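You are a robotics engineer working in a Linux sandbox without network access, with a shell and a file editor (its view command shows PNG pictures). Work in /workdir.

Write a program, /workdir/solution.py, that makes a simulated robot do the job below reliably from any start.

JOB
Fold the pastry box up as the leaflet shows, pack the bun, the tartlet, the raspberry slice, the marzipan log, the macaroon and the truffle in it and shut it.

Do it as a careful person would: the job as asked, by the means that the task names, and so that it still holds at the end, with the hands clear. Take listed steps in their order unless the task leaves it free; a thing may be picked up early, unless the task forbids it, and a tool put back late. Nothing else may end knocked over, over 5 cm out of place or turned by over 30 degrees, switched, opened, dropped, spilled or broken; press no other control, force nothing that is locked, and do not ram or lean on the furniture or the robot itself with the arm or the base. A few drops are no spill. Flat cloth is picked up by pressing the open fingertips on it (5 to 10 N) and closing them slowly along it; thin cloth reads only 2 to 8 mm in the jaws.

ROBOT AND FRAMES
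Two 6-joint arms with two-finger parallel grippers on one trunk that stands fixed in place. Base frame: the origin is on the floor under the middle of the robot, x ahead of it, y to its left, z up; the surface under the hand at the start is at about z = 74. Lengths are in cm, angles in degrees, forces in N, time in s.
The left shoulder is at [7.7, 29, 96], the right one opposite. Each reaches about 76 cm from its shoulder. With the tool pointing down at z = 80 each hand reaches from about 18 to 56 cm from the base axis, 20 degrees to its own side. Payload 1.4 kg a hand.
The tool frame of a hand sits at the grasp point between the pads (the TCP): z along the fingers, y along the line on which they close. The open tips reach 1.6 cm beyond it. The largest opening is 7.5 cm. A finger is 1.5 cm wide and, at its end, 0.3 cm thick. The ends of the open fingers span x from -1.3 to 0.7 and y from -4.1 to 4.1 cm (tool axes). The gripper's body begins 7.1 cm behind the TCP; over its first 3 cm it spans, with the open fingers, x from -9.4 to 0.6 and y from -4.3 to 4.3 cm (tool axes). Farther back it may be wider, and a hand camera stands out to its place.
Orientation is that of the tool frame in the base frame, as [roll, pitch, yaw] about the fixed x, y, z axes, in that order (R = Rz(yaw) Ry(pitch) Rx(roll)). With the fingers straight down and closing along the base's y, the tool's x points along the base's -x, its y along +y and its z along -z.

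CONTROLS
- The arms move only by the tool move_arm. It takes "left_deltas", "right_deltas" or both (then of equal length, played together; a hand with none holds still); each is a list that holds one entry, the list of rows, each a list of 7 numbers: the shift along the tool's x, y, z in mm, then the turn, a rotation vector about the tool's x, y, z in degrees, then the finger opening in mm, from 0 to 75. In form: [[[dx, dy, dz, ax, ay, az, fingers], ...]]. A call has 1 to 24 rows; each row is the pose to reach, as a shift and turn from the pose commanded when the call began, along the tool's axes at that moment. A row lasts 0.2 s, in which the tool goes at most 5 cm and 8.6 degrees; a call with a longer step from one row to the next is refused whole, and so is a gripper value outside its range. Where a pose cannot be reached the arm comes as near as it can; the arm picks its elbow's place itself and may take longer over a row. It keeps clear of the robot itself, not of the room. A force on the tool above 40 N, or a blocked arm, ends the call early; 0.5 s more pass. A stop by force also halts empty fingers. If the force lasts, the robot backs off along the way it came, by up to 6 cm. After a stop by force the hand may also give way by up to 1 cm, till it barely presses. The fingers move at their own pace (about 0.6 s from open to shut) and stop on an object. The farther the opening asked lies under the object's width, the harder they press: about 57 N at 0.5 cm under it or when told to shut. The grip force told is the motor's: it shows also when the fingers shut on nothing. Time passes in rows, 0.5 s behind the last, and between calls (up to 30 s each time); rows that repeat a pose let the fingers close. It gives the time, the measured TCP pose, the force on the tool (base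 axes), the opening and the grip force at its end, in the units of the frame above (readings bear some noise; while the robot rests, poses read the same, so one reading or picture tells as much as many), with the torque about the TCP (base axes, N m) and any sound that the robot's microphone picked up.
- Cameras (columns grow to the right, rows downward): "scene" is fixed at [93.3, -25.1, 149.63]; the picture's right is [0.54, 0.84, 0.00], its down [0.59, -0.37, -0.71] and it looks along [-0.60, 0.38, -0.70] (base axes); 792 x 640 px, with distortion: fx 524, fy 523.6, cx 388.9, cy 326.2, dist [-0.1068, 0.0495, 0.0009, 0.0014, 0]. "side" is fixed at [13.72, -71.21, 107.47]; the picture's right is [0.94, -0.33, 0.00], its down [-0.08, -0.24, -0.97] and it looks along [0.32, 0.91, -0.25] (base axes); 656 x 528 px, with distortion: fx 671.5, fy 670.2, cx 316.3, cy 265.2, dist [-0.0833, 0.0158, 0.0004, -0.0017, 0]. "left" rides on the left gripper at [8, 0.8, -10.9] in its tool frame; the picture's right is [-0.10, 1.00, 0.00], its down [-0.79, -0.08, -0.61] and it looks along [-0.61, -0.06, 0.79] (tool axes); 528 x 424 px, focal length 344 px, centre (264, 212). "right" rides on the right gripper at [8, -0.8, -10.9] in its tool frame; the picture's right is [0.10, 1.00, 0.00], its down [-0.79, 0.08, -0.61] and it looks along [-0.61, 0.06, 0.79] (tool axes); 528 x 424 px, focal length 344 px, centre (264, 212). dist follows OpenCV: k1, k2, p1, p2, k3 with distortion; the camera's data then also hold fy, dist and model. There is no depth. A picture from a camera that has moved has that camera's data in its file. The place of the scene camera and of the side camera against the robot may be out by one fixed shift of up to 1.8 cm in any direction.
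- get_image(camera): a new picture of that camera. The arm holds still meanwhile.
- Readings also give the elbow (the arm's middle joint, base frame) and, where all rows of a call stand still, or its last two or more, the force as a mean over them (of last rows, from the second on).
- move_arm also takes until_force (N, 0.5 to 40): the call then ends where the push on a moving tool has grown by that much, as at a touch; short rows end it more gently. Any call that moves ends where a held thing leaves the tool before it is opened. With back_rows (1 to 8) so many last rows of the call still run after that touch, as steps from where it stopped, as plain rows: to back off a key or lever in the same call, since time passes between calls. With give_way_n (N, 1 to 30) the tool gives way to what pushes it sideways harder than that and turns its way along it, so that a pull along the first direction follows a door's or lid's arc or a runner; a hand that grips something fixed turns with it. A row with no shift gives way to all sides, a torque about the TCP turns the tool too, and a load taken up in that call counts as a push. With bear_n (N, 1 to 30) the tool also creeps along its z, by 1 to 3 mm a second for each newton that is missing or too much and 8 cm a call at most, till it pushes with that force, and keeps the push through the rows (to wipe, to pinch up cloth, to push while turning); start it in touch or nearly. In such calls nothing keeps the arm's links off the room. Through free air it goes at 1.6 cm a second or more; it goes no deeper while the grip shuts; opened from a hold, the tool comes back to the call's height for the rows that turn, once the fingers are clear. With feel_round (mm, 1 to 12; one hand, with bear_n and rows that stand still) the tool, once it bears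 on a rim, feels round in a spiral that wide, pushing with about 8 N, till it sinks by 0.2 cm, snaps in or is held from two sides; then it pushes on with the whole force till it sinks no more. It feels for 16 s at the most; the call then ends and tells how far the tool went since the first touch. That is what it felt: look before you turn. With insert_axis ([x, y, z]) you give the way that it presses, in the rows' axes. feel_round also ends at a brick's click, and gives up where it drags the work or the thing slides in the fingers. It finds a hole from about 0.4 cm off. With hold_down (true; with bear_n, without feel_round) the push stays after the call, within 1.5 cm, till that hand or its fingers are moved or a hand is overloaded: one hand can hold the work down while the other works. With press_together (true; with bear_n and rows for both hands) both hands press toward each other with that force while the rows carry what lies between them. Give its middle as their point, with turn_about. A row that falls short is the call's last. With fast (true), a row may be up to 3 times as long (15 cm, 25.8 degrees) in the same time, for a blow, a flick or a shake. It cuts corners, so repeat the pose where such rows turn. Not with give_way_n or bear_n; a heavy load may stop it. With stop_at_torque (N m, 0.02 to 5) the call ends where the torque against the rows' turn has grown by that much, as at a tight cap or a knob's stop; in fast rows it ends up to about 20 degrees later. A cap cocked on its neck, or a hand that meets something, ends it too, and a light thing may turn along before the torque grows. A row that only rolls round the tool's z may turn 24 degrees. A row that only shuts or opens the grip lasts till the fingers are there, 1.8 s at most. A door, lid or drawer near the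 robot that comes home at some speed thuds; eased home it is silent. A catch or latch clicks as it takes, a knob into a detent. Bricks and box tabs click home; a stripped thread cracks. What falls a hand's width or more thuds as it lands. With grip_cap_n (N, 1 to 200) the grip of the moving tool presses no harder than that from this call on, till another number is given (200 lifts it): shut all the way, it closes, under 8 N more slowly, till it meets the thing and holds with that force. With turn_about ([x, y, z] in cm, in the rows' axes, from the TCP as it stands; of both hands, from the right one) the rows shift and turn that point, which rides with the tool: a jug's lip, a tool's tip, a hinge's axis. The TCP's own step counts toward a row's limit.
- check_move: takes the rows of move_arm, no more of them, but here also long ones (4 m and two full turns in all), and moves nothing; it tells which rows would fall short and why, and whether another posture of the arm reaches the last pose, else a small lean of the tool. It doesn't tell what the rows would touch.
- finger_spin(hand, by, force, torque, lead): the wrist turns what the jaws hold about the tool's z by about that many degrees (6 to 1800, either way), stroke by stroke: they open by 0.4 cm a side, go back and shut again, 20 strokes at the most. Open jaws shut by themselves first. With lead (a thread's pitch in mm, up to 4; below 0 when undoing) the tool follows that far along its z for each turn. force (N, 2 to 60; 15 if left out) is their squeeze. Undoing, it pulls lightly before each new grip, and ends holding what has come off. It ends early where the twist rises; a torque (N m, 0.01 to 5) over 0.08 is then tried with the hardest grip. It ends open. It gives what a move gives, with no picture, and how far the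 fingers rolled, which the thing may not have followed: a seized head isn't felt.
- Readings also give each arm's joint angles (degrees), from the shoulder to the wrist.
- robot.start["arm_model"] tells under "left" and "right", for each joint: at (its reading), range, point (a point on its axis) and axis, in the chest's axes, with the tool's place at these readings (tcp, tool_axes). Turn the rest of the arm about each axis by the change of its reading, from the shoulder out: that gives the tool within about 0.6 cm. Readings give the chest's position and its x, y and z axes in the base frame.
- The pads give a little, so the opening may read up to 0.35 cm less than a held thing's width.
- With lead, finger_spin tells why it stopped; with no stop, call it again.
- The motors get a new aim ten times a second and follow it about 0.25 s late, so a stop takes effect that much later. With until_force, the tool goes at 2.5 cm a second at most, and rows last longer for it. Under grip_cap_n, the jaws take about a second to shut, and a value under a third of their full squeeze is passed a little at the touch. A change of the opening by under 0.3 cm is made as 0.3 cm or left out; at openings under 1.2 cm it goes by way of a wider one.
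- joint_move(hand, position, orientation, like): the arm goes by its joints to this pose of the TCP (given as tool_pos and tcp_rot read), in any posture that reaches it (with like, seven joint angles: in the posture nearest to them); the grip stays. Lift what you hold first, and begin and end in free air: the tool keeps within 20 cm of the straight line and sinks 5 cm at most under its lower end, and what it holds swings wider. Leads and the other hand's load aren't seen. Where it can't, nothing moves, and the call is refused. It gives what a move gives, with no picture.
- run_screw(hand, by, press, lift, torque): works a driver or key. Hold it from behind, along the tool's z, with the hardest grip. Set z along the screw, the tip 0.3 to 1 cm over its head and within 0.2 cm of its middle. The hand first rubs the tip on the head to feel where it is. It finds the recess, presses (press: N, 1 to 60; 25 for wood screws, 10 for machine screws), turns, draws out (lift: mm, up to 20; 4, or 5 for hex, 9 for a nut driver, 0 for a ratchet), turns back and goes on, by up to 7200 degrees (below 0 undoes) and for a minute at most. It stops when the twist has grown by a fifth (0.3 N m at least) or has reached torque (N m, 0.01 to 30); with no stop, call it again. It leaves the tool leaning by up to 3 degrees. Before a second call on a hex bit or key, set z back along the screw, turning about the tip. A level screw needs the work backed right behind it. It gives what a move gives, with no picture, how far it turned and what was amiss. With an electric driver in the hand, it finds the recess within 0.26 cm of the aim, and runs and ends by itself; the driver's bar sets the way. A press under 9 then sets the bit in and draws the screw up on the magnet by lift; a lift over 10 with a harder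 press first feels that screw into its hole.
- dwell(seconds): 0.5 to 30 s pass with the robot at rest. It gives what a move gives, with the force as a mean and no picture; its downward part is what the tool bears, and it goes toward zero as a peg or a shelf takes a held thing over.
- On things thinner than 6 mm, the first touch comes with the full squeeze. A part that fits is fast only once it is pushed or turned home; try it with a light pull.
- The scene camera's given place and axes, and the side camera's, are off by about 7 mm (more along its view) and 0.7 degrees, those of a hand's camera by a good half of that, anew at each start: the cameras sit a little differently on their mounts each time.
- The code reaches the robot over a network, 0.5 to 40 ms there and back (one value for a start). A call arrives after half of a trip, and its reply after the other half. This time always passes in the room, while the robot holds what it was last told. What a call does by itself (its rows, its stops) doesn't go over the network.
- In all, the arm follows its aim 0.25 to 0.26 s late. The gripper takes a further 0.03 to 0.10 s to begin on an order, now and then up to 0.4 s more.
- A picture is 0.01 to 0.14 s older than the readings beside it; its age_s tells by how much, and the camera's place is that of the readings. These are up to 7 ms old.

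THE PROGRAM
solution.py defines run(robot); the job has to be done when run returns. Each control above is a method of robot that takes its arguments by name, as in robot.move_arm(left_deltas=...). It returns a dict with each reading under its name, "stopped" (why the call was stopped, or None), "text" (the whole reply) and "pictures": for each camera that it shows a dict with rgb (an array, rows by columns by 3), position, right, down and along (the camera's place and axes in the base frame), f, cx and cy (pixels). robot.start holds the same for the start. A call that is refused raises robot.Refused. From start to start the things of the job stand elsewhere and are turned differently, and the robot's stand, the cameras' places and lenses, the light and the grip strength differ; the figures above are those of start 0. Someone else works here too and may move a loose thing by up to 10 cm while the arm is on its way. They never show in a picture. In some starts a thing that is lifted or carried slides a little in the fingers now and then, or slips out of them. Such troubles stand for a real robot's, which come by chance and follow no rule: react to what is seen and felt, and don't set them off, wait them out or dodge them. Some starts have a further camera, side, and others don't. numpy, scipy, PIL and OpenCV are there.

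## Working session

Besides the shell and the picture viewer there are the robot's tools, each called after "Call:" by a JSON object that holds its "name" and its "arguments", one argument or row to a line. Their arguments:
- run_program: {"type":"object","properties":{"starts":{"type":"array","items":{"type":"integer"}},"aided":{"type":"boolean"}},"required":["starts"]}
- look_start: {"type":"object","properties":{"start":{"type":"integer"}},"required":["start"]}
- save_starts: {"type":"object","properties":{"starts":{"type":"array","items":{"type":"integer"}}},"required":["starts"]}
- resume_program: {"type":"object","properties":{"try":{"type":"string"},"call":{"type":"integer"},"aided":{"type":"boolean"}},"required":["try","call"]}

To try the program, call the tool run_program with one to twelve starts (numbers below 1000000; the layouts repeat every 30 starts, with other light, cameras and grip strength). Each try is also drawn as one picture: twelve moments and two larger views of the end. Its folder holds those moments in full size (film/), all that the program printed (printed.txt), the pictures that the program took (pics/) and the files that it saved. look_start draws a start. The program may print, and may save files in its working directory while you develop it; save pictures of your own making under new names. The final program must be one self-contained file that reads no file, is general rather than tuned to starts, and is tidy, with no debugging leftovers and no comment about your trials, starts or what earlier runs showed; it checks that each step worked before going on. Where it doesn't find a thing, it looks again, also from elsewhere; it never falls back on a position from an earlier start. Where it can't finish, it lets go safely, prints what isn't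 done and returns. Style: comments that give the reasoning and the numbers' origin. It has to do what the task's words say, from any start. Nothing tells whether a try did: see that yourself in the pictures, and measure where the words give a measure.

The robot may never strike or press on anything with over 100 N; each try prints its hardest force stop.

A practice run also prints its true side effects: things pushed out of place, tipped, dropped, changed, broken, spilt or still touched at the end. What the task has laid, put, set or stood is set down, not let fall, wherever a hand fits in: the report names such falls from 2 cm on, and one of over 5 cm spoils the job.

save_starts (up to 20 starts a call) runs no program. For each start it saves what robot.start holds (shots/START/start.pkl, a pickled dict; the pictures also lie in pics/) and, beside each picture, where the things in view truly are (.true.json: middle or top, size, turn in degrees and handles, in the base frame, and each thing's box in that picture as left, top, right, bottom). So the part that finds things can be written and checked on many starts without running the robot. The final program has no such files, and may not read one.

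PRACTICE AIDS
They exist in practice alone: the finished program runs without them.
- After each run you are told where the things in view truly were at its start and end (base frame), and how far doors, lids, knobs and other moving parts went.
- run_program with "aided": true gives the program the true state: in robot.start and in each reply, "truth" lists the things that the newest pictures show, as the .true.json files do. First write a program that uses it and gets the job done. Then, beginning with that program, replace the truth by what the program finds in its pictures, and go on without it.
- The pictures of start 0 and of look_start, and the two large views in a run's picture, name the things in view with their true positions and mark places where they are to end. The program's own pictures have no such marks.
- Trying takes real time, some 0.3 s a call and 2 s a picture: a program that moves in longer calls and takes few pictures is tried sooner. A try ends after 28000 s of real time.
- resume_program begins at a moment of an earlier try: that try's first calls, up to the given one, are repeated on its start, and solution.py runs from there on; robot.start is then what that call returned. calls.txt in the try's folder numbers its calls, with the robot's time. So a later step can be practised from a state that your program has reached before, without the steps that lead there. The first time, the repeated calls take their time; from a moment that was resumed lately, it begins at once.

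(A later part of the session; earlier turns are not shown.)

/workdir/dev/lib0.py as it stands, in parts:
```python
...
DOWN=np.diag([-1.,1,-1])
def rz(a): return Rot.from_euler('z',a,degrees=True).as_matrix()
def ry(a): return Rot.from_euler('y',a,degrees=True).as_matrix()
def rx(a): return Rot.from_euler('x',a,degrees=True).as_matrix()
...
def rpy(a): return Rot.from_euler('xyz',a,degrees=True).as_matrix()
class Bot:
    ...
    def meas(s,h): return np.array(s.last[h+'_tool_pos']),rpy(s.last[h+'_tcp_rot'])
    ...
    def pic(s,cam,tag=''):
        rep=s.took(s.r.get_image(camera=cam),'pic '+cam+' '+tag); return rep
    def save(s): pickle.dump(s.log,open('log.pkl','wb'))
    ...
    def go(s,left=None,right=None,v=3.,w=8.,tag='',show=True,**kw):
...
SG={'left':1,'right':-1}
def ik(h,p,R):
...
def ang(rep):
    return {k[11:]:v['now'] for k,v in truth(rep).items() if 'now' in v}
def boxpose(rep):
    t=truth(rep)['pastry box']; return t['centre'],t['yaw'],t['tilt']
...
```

Call:
{"name": "run_program", "arguments": {
  "starts": [18],
  "aided": true
}}

```text
start 18: the program ran to its end; ended at 108 s after 78 calls; force stops 0; side effects: gift is still touched; picture: runs/007_start18/film.png
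truly, at the start (base frame, cm): pastry box middle [37.1, 5.6, 74.1], turned -80.0 degrees; bun middle [23.8, -33.2, 75.8], turned 103.0 degrees; pastry box inside top [37.2, 5.6, 74.3], turned -80.0 degrees; tartlet middle [21.6, -23.9, 75.6], turned 103.0 degrees; raspberry slice middle [32.1, -31.3, 75.7], turned 103.0 degrees; marzipan log middle [29.9, -21.9, 75.9], turned 103.0 degrees; macaroon middle [40.4, -29.3, 75.9], turned 103.0 degrees; truffle middle [38.2, -20.0, 75.9], turned 103.0 degrees; pastry box right front ear middle [28.4, -7.6, 74.1], turned to -0.0 degrees (shut 90.0, open 0.0); pastry box front wall middle [26.6, 3.8, 74.1], turned to -0.0 degrees (shut 90.0, open 0.0); pastry box wall top middle [23.9, 3.4, 74.1], turned to -0.0 degrees (shut 90.0, open 0.0); pastry board middle [31.0, -26.6, 74.4], turned 103.0 degrees; pastry box inner wall middle [21.3, 2.9, 74.1], turned to -0.0 degrees (shut 90.0, open 0.0); pastry box right side middle [39.0, -5.8, 74.1], turned to 0.0 degrees (shut 90.0, open 0.0); pastry box left front ear middle [24.5, 15.2, 74.1], turned to -0.0 degrees (shut 90.0, open 0.0); pastry box right back ear middle [49.4, -4.0, 74.1], turned to 0.0 degrees (shut 90.0, open 0.0)
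truly, at the end (base frame, cm): pastry box middle [37.6, 7.1, 74.1], turned -80.0 degrees; bun middle [23.8, -33.2, 75.8], turned 103.0 degrees; pastry box inside top [37.7, 7.1, 74.3], turned -80.0 degrees; tartlet middle [21.6, -23.9, 75.6], turned 103.0 degrees; raspberry slice middle [32.1, -31.3, 75.7], turned 103.0 degrees; marzipan log middle [29.9, -21.9, 75.9], turned 103.0 degrees; macaroon middle [40.4, -29.3, 75.9], turned 103.0 degrees; truffle middle [38.2, -20.0, 75.9], turned 103.0 degrees; pastry box left side middle [35.5, 18.4, 74.1], turned to 0.0 degrees (shut 90.0, open 0.0); pastry box right side middle [39.6, -4.3, 74.2], turned to 0.2 degrees (shut 90.0, open 0.0); pastry box back wall middle [48.0, 8.9, 74.1], turned to 0.1 degrees (shut 90.0, open 0.0); pastry box front wall middle [27.1, 5.2, 74.2], turned to 0.1 degrees (shut 90.0, open 0.0); pastry box left front ear middle [24.9, 16.5, 74.2], turned to 0.0 degrees (shut 90.0, open 0.0); pastry box left back ear middle [45.9, 20.3, 74.2], turned to 0.2 degrees (shut 90.0, open 0.0); pastry box right back ear middle [50.0, -2.4, 74.2], turned to 0.1 degrees (shut 90.0, open 0.0); pastry box right front ear middle [29.0, -6.2, 74.2], turned to 0.0 degrees (shut 90.0, open 0.0)
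truly, parts that move: pastry box right front ear turns from 90 (shut) to 0 (open) degrees: -0 at the start, -0 to -0 on the way, 0 at the end; pastry box front wall turns from 90 (shut) to 0 (open) degrees: -0 at the start, -0 to 0.1 on the way, 0.1 at the end; pastry box wall top turns from 90 (shut) to 0 (open) degrees: -0 at the start, -0 to -0 on the way, -0 at the end; pastry box inner wall turns from 90 (shut) to 0 (open) degrees: -0 at the start, -0 to -0 on the way, -0 at the end; pastry box right side turns from 90 (shut) to 0 (open) degrees: 0 at the start, 0 to 0.2 on the way, 0.2 at the end; pastry box left front ear turns from 90 (shut) to 0 (open) degrees: -0 at the start, -0 to -0 on the way, 0 at the end; pastry box right back ear turns from 90 (shut) to 0 (open) degrees: 0 at the start, 0 to 0.1 on the way, 0.1 at the end; pastry box left side turns from 90 (shut) to 0 (open) degrees: 0 at the start, 0 to 3.8 on the way, 0 at the end
52  -0.13   0.27] rot [-0.26  5.8   1.09] F [-1.7, 6.1, -2.0] 0.5 [37.5, 6.8, 74.1]
-11 1.8 tip [-13.46  -0.18   0.63] rot [-0.25  5.8   0.99] F [2.4, 3.6, -5.3] 1.8 [37.5, 6.8, 74.1]
-11 2.2 tip [-11.29  -0.05   1.94] rot [-0.2  1.   0.2] F [1.4, 0.4, -1.5] 1.0 [37.5, 6.8, 74.1]
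-11 2.6 tip [-11.23  -0.04   2.42] rot [-0.   0.8  0.2] F [0.6, 0.6, -0.4] 1.0 [37.5, 6.8, 74.1]
-11 3 tip [-11.22  -0.05   2.7 ] rot [-0.1  0.9  0.2] F [0.2, 0.4, -0.5] 1.0 [37.5, 6.8, 74.1]
-11 3.5 tip [-11.21  -0.12   3.17] rot [-0.2  0.9  0.2] F [-0.1, 0.0, -1.1] 1.0 [37.5, 6.8, 74.1]
-11 4 tip [-11.19  -0.13   3.65] rot [-0.2  0.8  0.2] F [0.4, -0.9, -2.1] 1.0 [37.5, 6.9, 74.1]
-17 3 tip [-16.92   0.16   3.17] rot [0.5 0.4 0.1] F [-1.6, -1.6, 0.2] 1.0 [37.5, 6.9, 74.1]
0.0
===== x0 11.737907664512335
-14 0 tip [-14.16  -0.05   0.11] rot [0.2  0.3  0.01] F [-2.0, -0.2, 0.5] 0.0 [37.5, 6.9, 74.1]
-11 0.5 tip [-13.56  -0.25   0.08] rot [-0.27  5.1   1.59] F [-1.6, 7.3, 2.1] -0.0 [37.5, 6.9, 74.1]
-11 1 tip [-13.55  -0.23   0.18] rot [-0.48  5.49  1.59] F [0.2, 6.2, -1.7] 0.8 [37.5, 6.9, 74.1]
-11 1.4 tip [-13.59  -0.24   0.41] rot [-0.48  5.49  1.59] F [-1.0, 5.6, -1.9] 3.3 [37.5, 6.9, 74.1]
-11 1.8 tip [-11.54  -0.22   1.64] rot [-0.4   0.8   0.37] F [3.0, -0.4, -2.9] 1.1 [37.5, 6.9, 74.1]
-17 3 tip [-17.01   0.06   2.88] rot [0.1  0.3  0.01] F [2.1, -1.8, -1.1] 1.1 [37.5, 6.9, 74.1]
0.0
===== y32 49.838398304031585
-14 0 tip [-13.96  -0.01   0.18] rot [ 0.2  0.1 -0.1] F [-1.0, 1.0, -0.1] 0.0 [37.5, 7.0, 74.1]
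-11 0.5 tip [-13.68  -0.04   0.12] rot [-0.66  4.89  1.27] F [-2.1, 11.9, 6.0] 0.0 [37.5, 7.0, 74.1]
-11 1 tip [-13.68  -0.03   0.15] rot [-0.45  5.6   1.08] F [-1.0, 9.5, 2.6] 0.0 [37.5, 7.0, 74.1]
-11 1.4 tip [-13.7   -0.04   0.14] rot [-0.35  5.9   0.88] F [0.7, 8.8, -0.3] 0.0 [37.5, 7.0, 74.1]
-11 1.8 tip [-11.29  -0.41   1.48] rot [-0.7   1.4  -0.31] F [1.4, 0.4, -1.1] 0.0 [37.5, 7.0, 74.1]
-11 2.2 tip [-11.18  -0.09   1.87] rot [-0.1  1.1 -0.2] F [-0.4, 0.4, -0.1] 0.0 [37.5, 7.0, 74.1]
-11 2.6 tip [-11.15  -0.05   2.27] rot [ 0.   1.  -0.1] F [0.5, -0.3, -1.3] 0.0 [37.6, 7.0, 74.1]
-11 3 tip [-11.14  -0.07   2.82] rot [ 0.1  0.9 -0.1] F [1.1, -0.4, -1.9] 0.0 [37.6, 7.0, 74.1]
-11 3.5 tip [-11.18  -0.11   3.13] rot [-0.2  0.9 -0. ] F [-2.4, -1.6, -0.7] 0.0 [37.6, 7.0, 74.1]
-11 4 tip [-11.13  -0.12   3.68] rot [-0.   0.9 -0. ] F [0.2, -0.1, -2.8] 0.0 [37.6, 7.0, 74.1]
-17 3 tip [-16.92   0.07   3.04] rot [ 0.5  0.4 -0.1] F [-3.8, -1.8, 3.2] 0.0 [37.6, 7.0, 74.1]
0.0
```

```bash
cd /workdir/runs/007_start18; cut -c1-150 printed.txt| head -42
```

```text
[1]  t=3.2 left pos [34.1  22.61 88.86] meas-cmd [-0.05  0.27 -0.14] [0.18 0.13 0.1 ] F [0.6, -0.2, -0.6] op 0.0
[1]  t=3.2 right pos [38.03 -0.52 89.32] meas-cmd [-0.11 -0.21  0.32] [-0.15 -0.33 -0.3 ] F [-7.8, -5.0, -2.0] op 0.0
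[2]  t=4.5 left pos [34.58 21.56 79.24] meas-cmd [0.26 0.2  0.24] [ 0.05 -0.3  -0.  ] F [0.1, 0.8, 1.9] op 0.0
[2]  t=4.5 right pos [37.9   1.84 78.36] meas-cmd [0.11 0.18 0.36] [ 0.38 -0.44 -0.2 ] F [-0.3, -0.8, 1.2] op 0.0
[3]  t=8.0 right pos [38.45  2.72 75.56] meas-cmd [0.66 1.06 6.06] [ 5.74  2.61 -0.48] F [-2.5, -8.9, 21.7] op 0.0
===== y20 51.85798557444386
-14 0 tip [-14.2   -0.03   0.06] rot [-0.   0.3 -0. ] F [-1.6, 0.3, 0.6] 0.1 [37.5, 6.6, 74.1]
-10 0.5 tip [-13.65  -0.13   0.04] rot [0.17 7.6  0.51] F [-2.8, 10.8, 3.8] -0.0 [37.5, 6.6, 74.1]
-10 1 tip [-13.67  -0.15   0.09] rot [0.17 7.7  0.41] F [-0.9, 8.9, 0.0] 0.3 [37.5, 6.6, 74.1]
-10 1.4 tip [-13.66  -0.14   0.09] rot [0.28 8.2  0.32] F [-0.3, 9.1, -0.7] 0.2 [37.5, 6.6, 74.1]
-10 1.8 tip [-13.66  -0.11   0.4 ] rot [0.17 8.3  0.41] F [-0.3, 7.0, -2.4] 3.8 [37.5, 6.6, 74.1]
-10 2.2 tip [-10.47  -0.37   1.87] rot [-0.5   1.4  -0.31] F [0.2, 0.3, -0.6] 0.6 [37.5, 6.7, 74.1]
-17 3 tip [-16.92   0.     2.73] rot [0.1 0.4 0. ] F [3.0, 0.3, -0.5] 0.6 [37.5, 6.7, 74.1]
0.0
===== open20 54.413527051365904
-14 0 tip [-14.29   0.04   0.07] rot [0.1 0.5 0.3] F [-1.4, 1.4, 0.4] 0.0 [37.5, 6.7, 74.1]
-11 0.5 tip [-13.48  -0.23   0.1 ] rot [0.28 4.7  0.51] F [-3.4, 7.4, 1.7] 0.4 [37.5, 6.7, 74.1]
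-11 1 tip [-13.48  -0.2    0.33] rot [0.08 5.1  0.4 ] F [-1.7, 5.4, -2.2] 2.3 [37.5, 6.7, 74.1]
-11 1.4 tip [-11.94  -0.84   0.73] rot [-1.2   2.2  -0.12] F [-1.7, 1.5, -2.5] 1.0 [37.5, 6.7, 74.1]
-17 3 tip [-16.99   0.1    3.03] rot [-0.   0.3  0.2] F [1.9, -0.7, -1.2] 1.0 [37.5, 6.7, 74.1]
0.0
===== open35 49.93770644317215
-14 0 tip [-14.35  -0.08   0.18] rot [-0.1  0.9  0.4] F [-3.1, 0.7, -1.7] 0.0 [37.5, 6.8, 74.1]
-11 0.5 tip [-13.5   -0.15   0.17] rot [-0.46  5.09  1.38] F [-2.6, 8.1, 5.6] -0.0 [37.5, 6.8, 74.1]
-11 1 tip [-13.5   -0.14   0.2 ] rot [-0.26  5.3   1.29] F [-0.5, 7.5, 1.6] 0.0 [37.5, 6.8, 74.1]
-11 1.4 tip [-13.52  -0.13   0.27] rot [-0.26  5.8   1.09] F [-1.7, 6.1, -2.0] 0.5 [37.5, 6.8, 74.1]
-11 1.8 tip [-13.46  -0.18   0.63] rot [-0.25  5.8   0.99] F [2.4, 3.6, -5.3] 1.8 [37.5, 6.8, 74.1]
-11 2.2 tip [-11.29  -0.05   1.94] rot [-0.2  1.   0.2] F [1.4, 0.4, -1.5] 1.0 [37.5, 6.8, 74.1]
-11 2.6 tip [-11.23  -0.04   2.42] rot [-0.   0.8  0.2] F [0.6, 0.6, -0.4] 1.0 [37.5, 6.8, 74.1]
-11 3 tip [-11.22  -0.05   2.7 ] rot [-0.1  0.9  0.2] F [0.2, 0.4, -0.5] 1.0 [37.5, 6.8, 74.1]
-11 3.5 tip [-11.21  -0.12   3.17] rot [-0.2  0.9  0.2] F [-0.1, 0.0, -1.1] 1.0 [37.5, 6.8, 74.1]
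-11 4 tip [-11.19  -0.13   3.65] rot [-0.2  0.8  0.2] F [0.4, -0.9, -2.1] 1.0 [37.5, 6.9, 74.1]
-17 3 tip [-16.92   0.16   3.17] rot [0.5 0.4 0.1] F [-1.6, -1.6, 0.2] 1.0 [37.5, 6.9, 74.1]
0.0
===== x0 11.737907664512335
-14 0 tip [-14.16  -0.05   0.11] rot [0.2  0.3  0.01] F [-2.0, -0.2, 0.5] 0.0 [37.5, 6.9, 74.1]
-11 0.5 tip [-13.56  -0.25   0.08] rot [-0.27  5.1   1.59] F [-1.6, 7.3, 2.1] -0.0 [37.5, 6.9, 74.1]
-11 1 tip [-13.55  -0.23   0.18] rot [-0.48  5.49  1.59] F [0.2, 6.2, -1.7] 0.8 [37.5, 6.9, 74.1]
-11 1.4 tip [-13.59  -0.24   0.41] rot [-0.48  5.49  1.59] F [-1.0, 5.6, -1.9] 3.3 [37.5, 6.9, 74.1]
-11 1.8 tip [-11.54  -0.22   1.64] rot [-0.4   0.8   0.37] F [3.0, -0.4, -2.9] 1.1 [37.5, 6.9, 74.1]
-17 3 tip [-17.01   0.06   2.88] rot [0.1  0.3  0.01] F [2.1, -1.8, -1.1] 1.1 [37.5, 6.9, 74.1]
0.0
```

```bash
cd /workdir/dev; cat > e4.py <<'EOF'
def main(robot,b):
    def frame():
        c,yaw,_=boxpose(b.last); return np.array([c[0],c[1],74.]),rz(yaw),rz(yaw+90)@DOWN
    c,Rb,D=frame()
    W=lambda x,y,z: c+Rb@[x,y,z]
    lean=lambda a,R: Rb@ry(a)@Rb.T@R
    DR=lean(25,D)
    b.go(left=[(W(-17,0,15),D,0)],right=[(W(6,0,15),DR,0)],show=False)
    b.go(left=[(W(-16,0,5),D,0)],right=[(W(4,0,4),DR,0)],show=False)
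    b.go(right=[(W(4,0,-4.5),DR,0)]*3,v=.7); 
    for name,la,yw,op,tip,push,mode in (('y20',-20,0,0,[0,0,1.6],4,'creep'),('y14',-14,0,0,[0,0,1.6],5,'fine'),('y20',-20,0,0,[0,0,1.6],4,'fast')):
        c,Rb,D=frame(); R=lean(la,rz(yw)@D)
        T=lambda x,z:(W(x,0,z)-R@tip,R,op)
        print('=====',name,mode)
        b.go(left=[T(-15,4)],show=False); b.go(left=[T(-15,-.1)]*2,v=1,show=False)
        def st(x,z,v=.4,n=1):
            r=b.go(left=[T(x,z)]*n,v=v,show=False); p,Rm=b.meas('left')
            print(x,z,'tip',Rb.T@(p+Rm@tip-c),'F',Rb.T@r.get('left_mean force',r['left_force']),ang(r).get('left side')); return ang(r).get('left side')
        st(-14,0); st(-14+push,.5); b.pic('left')
        if mode=='creep':
            for z in np.arange(1,3,.1):
                a=st(-14+push,z,.1,6)
                if a>2.5: break
            for i in range(4): st(-14+push,z,1,20)
        if mode=='fine':
            best=0
            for z in np.arange(1.2,4,.1):
                a=st(-14+push,z,.05,6); best=max(a,best)
                if a<best-1: break
        if mode=='fast':
            st(-14+push,4,4)
        st(-17,3,2)
        b.go(left=[T(-17,9),(W(-11,0,9),D,0),(W(-13,0,3),D,0)],show=False);b.go(left=[(W(-13,0,1),D,0)],v=.5,show=False); r=b.go(left=[(W(-13,0,6),D,0)],show=False); print(ang(r).get('left side'))
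    print('finger on card')
    R=D; b.go(left=[(W(-12,-6,3),D,0)],show=False); b.go(left=[(W(-12,-6,-.5),D,0)],v=.5,show=False)
    for x in range(-12,-4): 
        r=b.go(left=[(W(x,-6,-.5),lean(-10,D),0)]*6,v=.3,show=False); print(x,Rb.T@(b.meas('left')[0]-c),Rb.T@r.get('left_mean force'))
    b.go(left=[(W(-12,-6,10),D,0)],right=[(W(8,0,10),DR,0)],show=False)
    b.go(right=[(W(20,0,15),DR,0)],show=False)
    print('drag'); c,Rb,D=frame()
    b.go(left=[(W(0,5,3),D,0)],show=False); b.go(left=[(W(0,5,-1),D,0)],v=.5,show=False)
    for x in range(0,-6,-1): 
        r=b.go(left=[(W(x,5,-1),D,0)]*6,v=.3,show=False); print(x,Rb.T@(b.meas('left')[0]-c),Rb.T@r.get('left_mean force'),boxpose(r))
EOF
cat lib0.py e4.py > ../solution.py
```

```text
(no output)
```

Call:
{"name": "run_program", "arguments": {
  "starts": [18],
  "aided": true
}}

```text
start 18: the program ran to its end; ended at 146 s after 75 calls; force stops 0; side effects: gift is still touched; picture: runs/008_start18/film.png
truly, at the start (base frame, cm): pastry box middle [37.1, 5.6, 74.1], turned -80.0 degrees; bun middle [23.8, -33.2, 75.8], turned 103.0 degrees; pastry box inside top [37.2, 5.6, 74.3], turned -80.0 degrees; tartlet middle [21.6, -23.9, 75.6], turned 103.0 degrees; raspberry slice middle [32.1, -31.3, 75.7], turned 103.0 degrees; marzipan log middle [29.9, -21.9, 75.9], turned 103.0 degrees; macaroon middle [40.4, -29.3, 75.9], turned 103.0 degrees; truffle middle [38.2, -20.0, 75.9], turned 103.0 degrees; pastry box right front ear middle [28.4, -7.6, 74.1], turned to -0.0 degrees (shut 90.0, open 0.0); pastry box front wall middle [26.6, 3.8, 74.1], turned to -0.0 degrees (shut 90.0, open 0.0); pastry box wall top middle [23.9, 3.4, 74.1], turned to -0.0 degrees (shut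 90.0, open 0.0); pastry board middle [31.0, -26.6, 74.4], turned 103.0 degrees; pastry box inner wall middle [21.3, 2.9, 74.1], turned to -0.0 degrees (shut 90.0, open 0.0); pastry box right side middle [39.0, -5.8, 74.1], turned to 0.0 degrees (shut 90.0, open 0.0); pastry box left front ear middle [24.5, 15.2, 74.1], turned to -0.0 degrees (shut 90.0, open 0.0); pastry box right back ear middle [49.4, -4.0, 74.1], turned to 0.0 degrees (shut 90.0, open 0.0)
truly, at the end (base frame, cm): pastry box middle [37.6, 7.0, 74.1], turned -79.0 degrees; bun middle [23.8, -33.2, 75.8], turned 103.0 degrees; pastry box inside top [37.8, 7.1, 74.3], turned -79.0 degrees; tartlet middle [21.6, -23.9, 75.6], turned 103.0 degrees; raspberry slice middle [32.1, -31.3, 75.7], turned 103.0 degrees; marzipan log middle [29.9, -21.9, 75.9], turned 103.0 degrees; macaroon middle [40.4, -29.3, 75.9], turned 103.0 degrees; truffle middle [38.2, -20.0, 75.9], turned 103.0 degrees; pastry box back wall middle [48.0, 9.0, 74.1], turned to 0.1 degrees (shut 90.0, open 0.0); pastry box left side middle [35.4, 18.4, 74.2], turned to 0.2 degrees (shut 90.0, open 0.0); pastry box left back ear middle [45.8, 20.4, 74.2], turned to 0.5 degrees (shut 90.0, open 0.0); pastry box right side middle [39.8, -4.3, 74.2], turned to 0.3 degrees (shut 90.0, open 0.0); pastry box right back ear middle [50.1, -2.3, 74.2], turned to 0.1 degrees (shut 90.0, open 0.0); pastry box front wall middle [27.2, 5.0, 74.2], turned to 0.2 degrees (shut 90.0, open 0.0); pastry box lid middle [57.9, 10.9, 74.2], turned to -0.1 degrees (shut 90.0, open 0.0); pastry box wall top middle [24.5, 4.5, 74.2], turned to -0.0 degrees (shut 90.0, open 0.0)
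truly, parts that move: pastry box right front ear turns from 90 (shut) to 0 (open) degrees: -0 at the start, -0 to -0 on the way, 0 at the end; pastry box front wall turns from 90 (shut) to 0 (open) degrees: -0 at the start, -0 to 0.2 on the way, 0.2 at the end; pastry box wall top turns from 90 (shut) to 0 (open) degrees: -0 at the start, -0 to -0 on the way, -0 at the end; pastry box inner wall turns from 90 (shut) to 0 (open) degrees: -0 at the start, -0 to -0 on the way, -0 at the end; pastry box right side turns from 90 (shut) to 0 (open) degrees: 0 at the start, 0 to 0.3 on the way, 0.3 at the end; pastry box left front ear turns from 90 (shut) to 0 (open) degrees: -0 at the start, -0 to 0.2 on the way, 0.2 at the end; pastry box right back ear turns from 90 (shut) to 0 (open) degrees: 0 at the start, 0 to 0.1 on the way, 0.1 at the end; pastry box left side turns from 90 (shut) to 0 (open) degrees: 0 at the start, -0.1 to 7.3 on the way, 0.2 at the end
58  -0.1    0.4 ] F [-8.24  0.75 -2.66] 3.8
-10 1.8000000000000007 tip [-13.57  -0.11   0.41] F [-8.59  1.02 -2.19] 3.9
-10 1.8000000000000007 tip [-13.58  -0.11   0.41] F [-8.53  1.16 -2.05] 4.0
-10 1.8000000000000007 tip [-13.58  -0.11   0.42] F [-8.54  1.12 -2.  ] 4.1
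-10 1.8000000000000007 tip [-13.58  -0.11   0.43] F [-8.41  1.26 -2.  ] 4.2
-17 3 tip [-16.92   0.07   2.74] F [ 0.94  3.59 -2.6 ] 0.7
0.0
===== y14 fine
-14 0 tip [-14.13  -0.09  -0.  ] F [-1.29 -2.11  0.9 ] 0.0
-9 0.5 tip [-13.63  -0.23  -0.02] F [-11.73  -0.88   4.7 ] -0.0
-9 1.2 tip [-13.61  -0.2    0.05] F [-10.35   1.61  -1.19] 0.3
-9 1.3 tip [-13.62  -0.21   0.14] F [-9.66  2.17 -1.77] 1.2
-9 1.4000000000000001 tip [-13.62  -0.21   0.21] F [-8.76  2.33 -1.7 ] 2.3
-9 1.5000000000000002 tip [-13.61  -0.22   0.24] F [-9.58  1.9  -1.77] 2.7
-9 1.6000000000000003 tip [-13.6   -0.22   0.35] F [-9.43  1.07 -2.1 ] 3.7
-9 1.7000000000000004 tip [-13.62  -0.22   0.41] F [-9.38  0.01 -1.9 ] 4.8
-9 1.8000000000000005 tip [-13.61  -0.22   0.45] F [-9.28  1.09 -2.08] 5.1
-9 1.9000000000000006 tip [-13.58  -0.21   0.57] F [-7.85  3.   -2.73] 6.4
-9 2.000000000000001 tip [-13.58  -0.21   0.62] F [-8.31  2.21 -2.28] 6.9
-9 2.1000000000000005 tip [-13.55  -0.23   0.64] F [-8.39  2.05 -2.83] 7.3
-9 2.200000000000001 tip [-9.83 -0.96  1.37] F [-0.38 -0.09 -2.72] 0.1
-17 3 tip [-17.01   0.16   2.71] F [ 0.89  3.9  -2.3 ] 0.1
0.0
===== y20 fast
-14 0 tip [-14.37  -0.09   0.04] F [-0.58 -2.13  0.1 ] 0.0
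-10 0.5 tip [-13.65  -0.22   0.05] F [-9.82  0.72  3.5 ] -0.0
-10 4 tip [-10.8   -0.27   3.41] F [-0.62  0.52 -1.1 ] 0.3
-17 3 tip [-17.17   0.02   2.92] F [ 0.72  1.19 -3.3 ] 0.3
0.0
finger on card
-12 [-12.08  -5.78   1.71] [-4.06  1.35 22.08]
-11 [-11.92  -5.83   1.7 ] [-8.64  0.1  24.16]
-10 [-11.82  -5.82   1.72] [-9.81  0.69 25.6 ]
-9 [-11.69  -5.85   1.74] [-11.33   1.36  26.57]
-8 [-11.58  -5.86   1.7 ] [-12.46   1.77  26.71]
-7 [-11.45  -5.88   1.7 ] [-13.17   1.97  26.96]
-6 [-11.32  -5.89   1.68] [-13.77   3.1   25.94]
-5 [-11.21  -5.91   1.69] [-14.14   3.31  25.79]
drag
0 [-0.11  4.93  1.82] [-4.19 -4.45 11.18] ([37.4, 6.3, 74.1], -79.0, 0)
-1 [-0.33  5.07  1.84] [ 1.81  1.48 10.88] ([37.4, 6.3, 74.1], -79.0, 0)
-2 [-0.43  5.04  1.8 ] [ 2.87  1.1  10.76] ([37.4, 6.3, 74.1], -79.0, 0)
-3 [-0.58  5.09  1.79] [ 3.79 -0.42  9.9 ] ([37.4, 6.3, 74.1], -79.0, 0)
-4 [-0.67  5.12  1.82] [5.73 0.1  9.66] ([37.4, 6.3, 74.1], -79.0, 0)
-5 [-1.46  5.42  1.81] [5.49 0.61 9.2 ] ([37.6, 7.0, 74.1], -79.0, 0)
```

```bash
cd /workdir/runs/008_start18; cut -c1-150 printed.txt| head -24
```

```text
[3]  t=8.0 right pos [38.39  2.76 75.58] meas-cmd [0.6  1.1  6.08] [ 5.92  2.75 -0.49] F [-3.0, -8.7, 20.7] op 0.0
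===== y20 creep
-14 0 tip [-14.23  -0.05   0.07] F [-0.64 -1.92  0.9 ] 0.1
-10 0.5 tip [-13.61  -0.11   0.03] F [-10.72  -0.34   4.7 ] -0.0
-10 1.0 tip [-13.6   -0.11   0.08] F [-9.28  0.19  0.36] 0.0
-10 1.1 tip [-13.59  -0.11   0.08] F [-8.85  2.19  0.51] 0.0
-10 1.2000000000000002 tip [-13.59  -0.11   0.08] F [-8.93  1.91 -0.64] 0.0
-10 1.3000000000000003 tip [-13.57  -0.09   0.07] F [-8.65  2.01 -1.32] 0.0
-10 1.4000000000000004 tip [-13.57  -0.1    0.1 ] F [-8.63  0.65 -1.98] 0.3
-10 1.5000000000000004 tip [-13.59  -0.1    0.18] F [-8.48  1.06 -2.33] 1.2
-10 1.6000000000000005 tip [-13.59  -0.1    0.24] F [-8.51  0.96 -2.44] 1.8
-10 1.7000000000000006 tip [-13.58  -0.1    0.28] F [-8.63  0.86 -1.91] 2.3
-10 1.8000000000000007 tip [-13.58  -0.1    0.4 ] F [-8.24  0.75 -2.66] 3.8
-10 1.8000000000000007 tip [-13.57  -0.11   0.41] F [-8.59  1.02 -2.19] 3.9
-10 1.8000000000000007 tip [-13.58  -0.11   0.41] F [-8.53  1.16 -2.05] 4.0
-10 1.8000000000000007 tip [-13.58  -0.11   0.42] F [-8.54  1.12 -2.  ] 4.1
-10 1.8000000000000007 tip [-13.58  -0.11   0.43] F [-8.41  1.26 -2.  ] 4.2
-17 3 tip [-16.92   0.07   2.74] F [ 0.94  3.59 -2.6 ] 0.7
0.0
===== y14 fine
-14 0 tip [-14.13  -0.09  -0.  ] F [-1.29 -2.11  0.9 ] 0.0
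-9 0.5 tip [-13.63  -0.23  -0.02] F [-11.73  -0.88   4.7 ] -0.0
-9 1.2 tip [-13.61  -0.2    0.05] F [-10.35   1.61  -1.19] 0.3
-9 1.3 tip [-13.62  -0.21   0.14] F [-9.66  2.17 -1.77] 1.2
```

```bash
cd /workdir/dev; cat >> lib0.py <<'EOF'
KP=np.array([80,80,80,40,10,10.])
def fk(h,a,full=False):
    p=np.array([6,30*SG[h],95.99]); ax=[];pt=[]
    R=rz(a[0]); ax.append([0,0,1]); pt.append(p)
    p=p+R@[2,0,0]
    for i,l in ((1,[0,0,26.4]),(2,[24.5,0,6]),(3,[0,0,-7.4])):
        ax.append(R[:,1]); pt.append(p); R=R@ry(a[i]); p=p+R@l
    ax.append(R[:,0]); pt.append(p); R=R@rx(a[4]); ax.append(R[:,2]); pt.append(p); R=R@rz(a[5])@DOWN
    t=p+R@[4.4,0,16.63]
    return (t,R,np.array(ax,float),np.array(pt)) if full else (t,R)
def torques(h,a,F,tip=(0,0,1.6)):
    t,R,ax,pt=fk(h,a,True); return np.cross(ax,t+R@tip-pt)@np.array(F,float)/100
def pushing(h,p,R,F,tip=(0,0,1.6)):
    a,_=ik(h,p,R); return fk(h,a+np.degrees(torques(h,a,F,tip)/KP))
EOF
cat > fitk.py <<'EOF'
exec(open('/workdir/dev/lib0.py').read())
X=[];Y=[]
for run in ('005_start18','007_start18','008_start18','006_start18'):
    log=pickle.load(open(f'/workdir/runs/{run}/log.pkl','rb'))
    for tag,r,c in log:
        if 'left_tool_pos' not in r or r['stopped']: continue
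        for h in ('left','right'):
            p,R=np.array(r[h+'_tool_pos']),rpy(r[h+'_tcp_rot'])
            a=ik(h,p,R)[0]; ac=ik(h,*c[h])[0]
            t,R,ax,pt=fk(h,a,True)
            tau=-(np.cross(ax,t-pt)@np.array(r[h+'_force'])/100+ax@r[h+'_wrist_torque'])
            X.append(np.radians(ac-a));Y.append(tau)
X=np.array(X);Y=np.array(Y)
for j in range(6):
    k=np.polyfit(Y[:,j],X[:,j],1); print(j,1/k[0],np.degrees(k[1]),np.std(Y[:,j]),np.degrees(np.std(X[:,j]-np.polyval(k,Y[:,j]))),np.polyfit(X[:,j],Y[:,j],1))
EOF
python3 fitk.py
cat > e5.py <<'EOF'
def main(robot,b):
    def frame():
        c,yaw,_=boxpose(b.last); return np.array([c[0],c[1],74.]),rz(yaw),rz(yaw)@DOWN
    c,Rb,D=frame()
    W=lambda x,y,z: c+Rb@[x,y,z]
    lean=lambda a,R: Rb@rx(a)@Rb.T@R
    DL=lean(-20,D); tip=np.array([0,0,1.6])
    b.go(right=[(W(0,-20,15),D,0)],left=[(W(0,0,15),DL,0)],show=False)
    b.go(right=[(W(0,-20,5),D,0)],left=[(W(0,-2,4),DL,0)],show=False)
    b.go(left=[(W(0,-2,1.8),DL,0),(*pushing('left',W(0,-2,1.8),DL,[0,0,-18]),0)],v=.7); 
    c,Rb,D=frame(); R=lean(8,D)
    def st(y,z,F=(0,0,0),v=.2,n=1,R=R):
        r=b.go(right=[(*pushing('right',W(0,y,z)-R@tip,R,Rb@F),0)]*n,v=v,show=False); p,Rm=b.meas('right')
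        print(round(y,2),round(z,2),'tip',Rb.T@(p+Rm@tip-c),'F',Rb.T@r.get('right_mean force',r['right_force']),[ang(r).get(k) for k in('front wall','wall top','inner wall')],boxpose(r)); return r
    st(-19.5,3,v=2); st(-19.5,-.1,v=1); st(-18.3,-.1); st(-18.3,0,(0,6,0),v=.3); b.pic('right')
    for a in (4,8,12,16,20,25,30,35,40,50,60):
        st(-8.15-10.1*np.cos(np.radians(a)),10.1*np.sin(np.radians(a)),(0,6*np.cos(np.radians(a)),-6*np.sin(np.radians(a))+a/20))
        if a in (20,40,60): b.pic('right')
    b.pic('scene')
    st(-22,8,v=2)
    for i in range(2): print(ang(robot.dwell(seconds=10)))
EOF
cat lib0.py e5.py > ../solution.py
```

```text
0 79.71886924724663 0.14080321743184196 1.370197918170339 0.4166382803271331 [67.62 -0.12]
1 88.86811312865629 0.8384787101739223 3.512958475063249 1.3567806930197652 [65.4  -0.24]
2 88.73183674827564 0.14746791520581798 1.2831428349470546 0.438486865477215 [69.32 -0.03]
3 20.692399659040408 -1.4783576730368833 0.6876523492207833 1.9446891657097303 [10.13 -0.01]
4 13.955882289270527 -1.2149700761494104 0.6744426584659119 1.7165167238455528 [10.08  0.05]
5 14.098913126671043 0.17942583039202853 0.15855964322873664 0.3793165459739466 [10.47 -0.01]
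```

Call:
{"name": "run_program", "arguments": {
  "starts": [22],
  "aided": true
}}

```text
start 22: the program ran to its end; ended at 51 s after 26 calls; force stops 0; side effects: gift is still touched; picture: runs/009_start22/film.png
truly, at the start (base frame, cm): pastry box middle [40.8, 15.5, 74.1], turned -17.0 degrees; bun middle [51.7, -13.5, 75.8], turned -70.0 degrees; pastry box inside top [40.9, 15.7, 74.3], turned -17.0 degrees; tartlet middle [54.9, -22.6, 75.6], turned -70.0 degrees; raspberry slice middle [43.7, -16.4, 75.7], turned -70.0 degrees; marzipan log middle [46.9, -25.4, 75.9], turned -70.0 degrees; macaroon middle [35.7, -19.3, 75.9], turned -70.0 degrees; truffle middle [38.9, -28.3, 75.9], turned -70.0 degrees; pastry board middle [45.3, -20.9, 74.4], turned -70.0 degrees; pastry box left front ear middle [26.7, 8.5, 74.1], turned to -0.0 degrees (shut 90.0, open 0.0); pastry box wall top middle [37.0, 2.8, 74.1], turned to -0.0 degrees (shut 90.0, open 0.0); pastry box front wall middle [37.8, 5.4, 74.1], turned to -0.0 degrees (shut 90.0, open 0.0); pastry box inner wall middle [36.3, 0.2, 74.1], turned to -0.0 degrees (shut 90.0, open 0.0); pastry box left side middle [29.8, 18.8, 74.1], turned to 0.0 degrees (shut 90.0, open 0.0); pastry box right front ear middle [48.8, 1.9, 74.1], turned to -0.0 degrees (shut 90.0, open 0.0); pastry box left back ear middle [32.8, 28.9, 74.1], turned to 0.0 degrees (shut 90.0, open 0.0)
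truly, at the end (base frame, cm): pastry box middle [40.8, 15.5, 74.1], turned -17.0 degrees; bun middle [51.7, -13.5, 75.8], turned -70.0 degrees; pastry box inside top [40.9, 15.7, 74.3], turned -17.0 degrees; tartlet middle [54.9, -22.6, 75.6], turned -70.0 degrees; raspberry slice middle [43.7, -16.4, 75.7], turned -70.0 degrees; marzipan log middle [46.9, -25.4, 75.9], turned -70.0 degrees; macaroon middle [35.7, -19.3, 75.9], turned -70.0 degrees; truffle middle [38.9, -28.3, 75.9], turned -70.0 degrees; pastry box front wall middle [37.8, 5.4, 74.2], turned to 0.2 degrees (shut 90.0, open 0.0); pastry box inner wall middle [36.2, 0.2, 74.2], turned to -0.0 degrees (shut 90.0, open 0.0); pastry box right side middle [51.9, 12.2, 74.1], turned to 0.0 degrees (shut 90.0, open 0.0); pastry box left side middle [29.7, 18.9, 74.1], turned to 0.0 degrees (shut 90.0, open 0.0); pastry box back wall middle [43.9, 25.7, 74.1], turned to 0.0 degrees (shut 90.0, open 0.0); pastry box wall top middle [37.0, 2.8, 74.2], turned to -0.0 degrees (shut 90.0, open 0.0); pastry box right front ear middle [48.8, 1.9, 74.2], turned to 0.0 degrees (shut 90.0, open 0.0); pastry box left front ear middle [26.7, 8.6, 74.2], turned to 0.0 degrees (shut 90.0, open 0.0)
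truly, parts that move: pastry box left front ear turns from 90 (shut) to 0 (open) degrees: -0 at the start, -0 to -0 on the way, 0 at the end; pastry box wall top turns from 90 (shut) to 0 (open) degrees: -0 at the start, -0 to -0 on the way, -0 at the end; pastry box front wall turns from 90 (shut) to 0 (open) degrees: -0 at the start, -0 to 0.3 on the way, 0.2 at the end; pastry box inner wall turns from 90 (shut) to 0 (open) degrees: -0 at the start, -0 to -0 on the way, -0 at the end; pastry box left side turns from 90 (shut) to 0 (open) degrees: 0 at the start, 0 to 0 on the way, 0 at the end; pastry box right front ear turns from 90 (shut) to 0 (open) degrees: -0 at the start, -0 to -0 on the way, 0 at the end; pastry box left back ear turns from 90 (shut) to 0 (open) degrees: 0 at the start, 0 to 0 on the way, 0 at the end; pastry box back wall turns from 90 (shut) to 0 (open) degrees: -0 at the start, -0 to -0 on the way, 0 at the end
[3]  t=6.2 left pos [40.32 13.96 75.55] meas-cmd [ 2.17 -2.25  3.66] [-6.67 -3.13  1.46] F [-2.2, -0.6, 15.0] op 0.0
-19.5 3 tip [ -0.14 -19.45   2.73] F [ 3.57  5.07 -2.3 ] [0.0, -0.0, -0.0] ([40.8, 15.5, 74.1], -17.0, 0)
-19.5 -0.1 tip [  0.11 -19.37   0.12] F [-0.68  0.52  3.1 ] [0.0, -0.0, -0.0] ([40.8, 15.5, 74.1], -17.0, 0)
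-18.3 -0.1 tip [ -0.11 -19.04  -0.17] F [-1.37 -2.72 -0.1 ] [0.0, -0.0, -0.0] ([40.8, 15.5, 74.1], -17.0, 0)
-18.3 0 tip [ -0.59 -18.89   0.09] F [-1.29 -7.4  -0.4 ] [0.3, -0.0, 0.0] ([40.8, 15.5, 74.1], -17.0, 0)
-18.23 0.7 tip [ -0.44 -16.19   1.59] F [0.44 0.97 0.2 ] [0.2, -0.0, 0.0] ([40.8, 15.5, 74.1], -17.0, 0)
-18.15 1.41 tip [ -0.3  -15.94   2.24] F [-0.63  0.02 -1.2 ] [0.2, -0.0, 0.0] ([40.8, 15.5, 74.1], -17.0, 0)
-18.03 2.1 tip [ -0.3 -15.9   2.8] F [-0.01  0.73 -0.9 ] [0.2, -0.0, 0.0] ([40.8, 15.5, 74.1], -17.0, 0)
-17.86 2.78 tip [ -0.41 -15.79   3.41] F [ 0.04 -0.82 -0.9 ] [0.2, -0.0, 0.0] ([40.8, 15.5, 74.1], -17.0, 0)
-17.64 3.45 tip [ -0.53 -15.76   3.99] F [-0.11 -2.02 -4.1 ] [0.2, -0.0, 0.0] ([40.8, 15.5, 74.1], -17.0, 0)
-17.3 4.27 tip [ -0.42 -15.55   4.79] F [-1.71 -2.61 -2.6 ] [0.2, -0.0, 0.0] ([40.8, 15.5, 74.1], -17.0, 0)
-16.9 5.05 tip [ -0.51 -15.25   5.35] F [-2.22 -2.66 -1.7 ] [0.2, -0.0, 0.0] ([40.8, 15.5, 74.1], -17.0, 0)
-16.42 5.79 tip [ -0.51 -14.99   5.96] F [-1.38 -1.99 -1.1 ] [0.2, -0.0, 0.0] ([40.8, 15.5, 74.1], -17.0, 0)
-15.89 6.49 tip [ -0.54 -14.6    6.64] F [-0.71 -1.79 -0.8 ] [0.2, -0.0, 0.0] ([40.8, 15.5, 74.1], -17.0, 0)
-14.64 7.74 tip [ -0.41 -13.68   8.  ] F [-3.93 -6.64 -0.5 ] [0.2, -0.0, 0.0] ([40.8, 15.5, 74.1], -17.0, 0)
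-13.2 8.75 tip [ -0.31 -12.53   8.71] F [-4.85 -9.43 -1.1 ] [0.2, -0.0, 0.0] ([40.8, 15.5, 74.1], -17.0, 0)
-22 8 tip [ -0.04 -21.93   7.8 ] F [ 4.05  4.9  -0.2 ] [0.2, -0.0, -0.0] ([40.8, 15.5, 74.1], -17.0, 0)
{'front wall': 0.2, 'inner wall': -0.0, 'right side': 0.0, 'left side': 0.0, 'back wall': 0.0, 'wall top': -0.0, 'right front ear': 0.0, 'left front ear': 0.0}
{'front wall': 0.2, 'inner wall': -0.0, 'right side': 0.0, 'left side': 0.0, 'back wall': 0.0, 'wall top': -0.0, 'right front ear': 0.0, 'left front ear': 0.0}
```

```bash
cd /workdir/runs/009_start22/pics; python3 - <<'EOF'
from PIL import Image
import glob
fs=sorted(glob.glob('*right.png')); print(fs)
a=Image.open(fs[1]).crop((200,120,320,220)).resize((720,600),Image.LANCZOS)
b=Image.open('/workdir/runs/006_start18/pics/058_left.png').crop((0,80,120,180)).resize((720,600),Image.LANCZOS)
c=Image.open('/workdir/runs/006_start18/pics/069_left.png').crop((270,130,390,230)).resize((720,600),Image.LANCZOS)
W=Image.new('RGB',(2160,600)); W.paste(a,(0,0)); W.paste(b,(720,0)); W.paste(c,(1440,0)); W.point(lambda v:255*(v/255)**.6).resize((1620,450)).save('/tmp/a.png')
EOF
```

```text
['000_right.png', '010_right.png', '017_right.png', '023_right.png', '027_right.png']
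```

View /tmp/a.png

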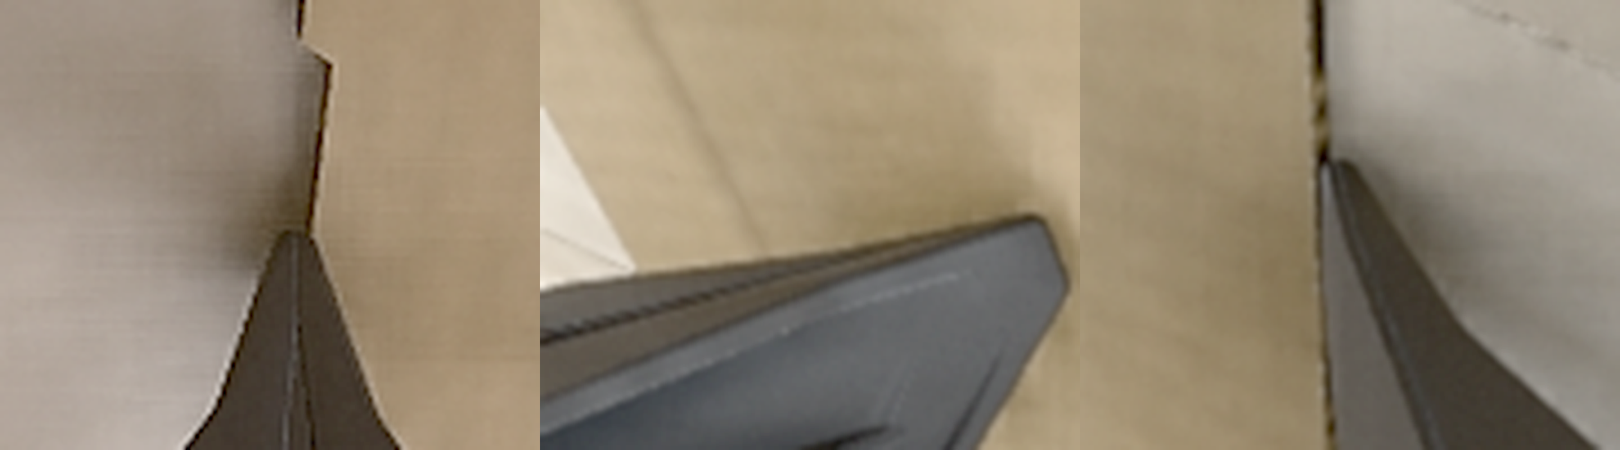

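```bash
cd /workdir/dev; sed -i 's/KP=np.array(\[80,80,80,40,10,10.\])/KP=np.array([80,80,80,10,10,10.])/' lib0.py
cat > e5.py <<'EOF'
def main(robot,b):
    def frame():
        c,yaw,_=boxpose(b.last); return np.array([c[0],c[1],74.]),rz(yaw),rz(yaw)@DOWN
    c,Rb,D=frame()
    W=lambda x,y,z: c+Rb@[x,y,z]
    lean=lambda a,R: Rb@rx(a)@Rb.T@R
    DL=lean(-25,D); tip=np.array([0,0,1.6])
    b.go(right=[(W(0,-20,15),D,0)],left=[(W(0,0,15),DL,0)],show=False)
    b.go(right=[(W(0,-20,5),D,0)],left=[(W(0,2,4),DL,0)],show=False)
    b.go(left=[(W(0,2,1.8),DL,0),(*pushing('left',W(0,2,1.8),DL,[0,0,-18]),0)],v=.7); 
    def st(y,z,F=(0,0,0),v=.2,n=1,show=True):
        r=b.go(right=[(*pushing('right',W(0,y,z)-R@tip,R,Rb@F),0)]*n,v=v,w=2 if v<1 else 8,show=False); p,Rm=b.meas('right')
        A=[ang(r).get(k,0) for k in('front wall','wall top','inner wall')]
        if show: print(round(y,2),round(z,2),'tip',Rb.T@(p+Rm@tip-c),'F',Rb.T@r.get('right_mean force',r['right_force']),A)
        return A
    for la,N in ((14,4),(14,8),(20,6),(8,8)):
      c,Rb,D=frame(); R=lean(la,D); print('====',la,N,boxpose(b.last))
      st(-19.5,3,v=2,show=False); st(-19.5,-.2,v=1); st(-18.3,-.1); st(-18.3,0,(0,N,0),v=.3); b.pic('right'); best=0
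      for a in (2,4,6,8,12,16,20,25,30,35,40,50,60):
        A=st(-8.15-10.1*np.cos(np.radians(a)),10.1*np.sin(np.radians(a)),(0,N*np.cos(np.radians(a)),-N*np.sin(np.radians(a))+a/20))
        if a in (20,40,60): b.pic('right')
        if a>5 and A[0]<2: break
      print(st(-22,8,v=2))
      if ang(b.last)['front wall']>5: break
    b.pic('scene')
    for i in range(2): print(ang(robot.dwell(seconds=10)))
EOF
cat lib0.py e5.py > ../solution.py
```

```text
(no output)
```

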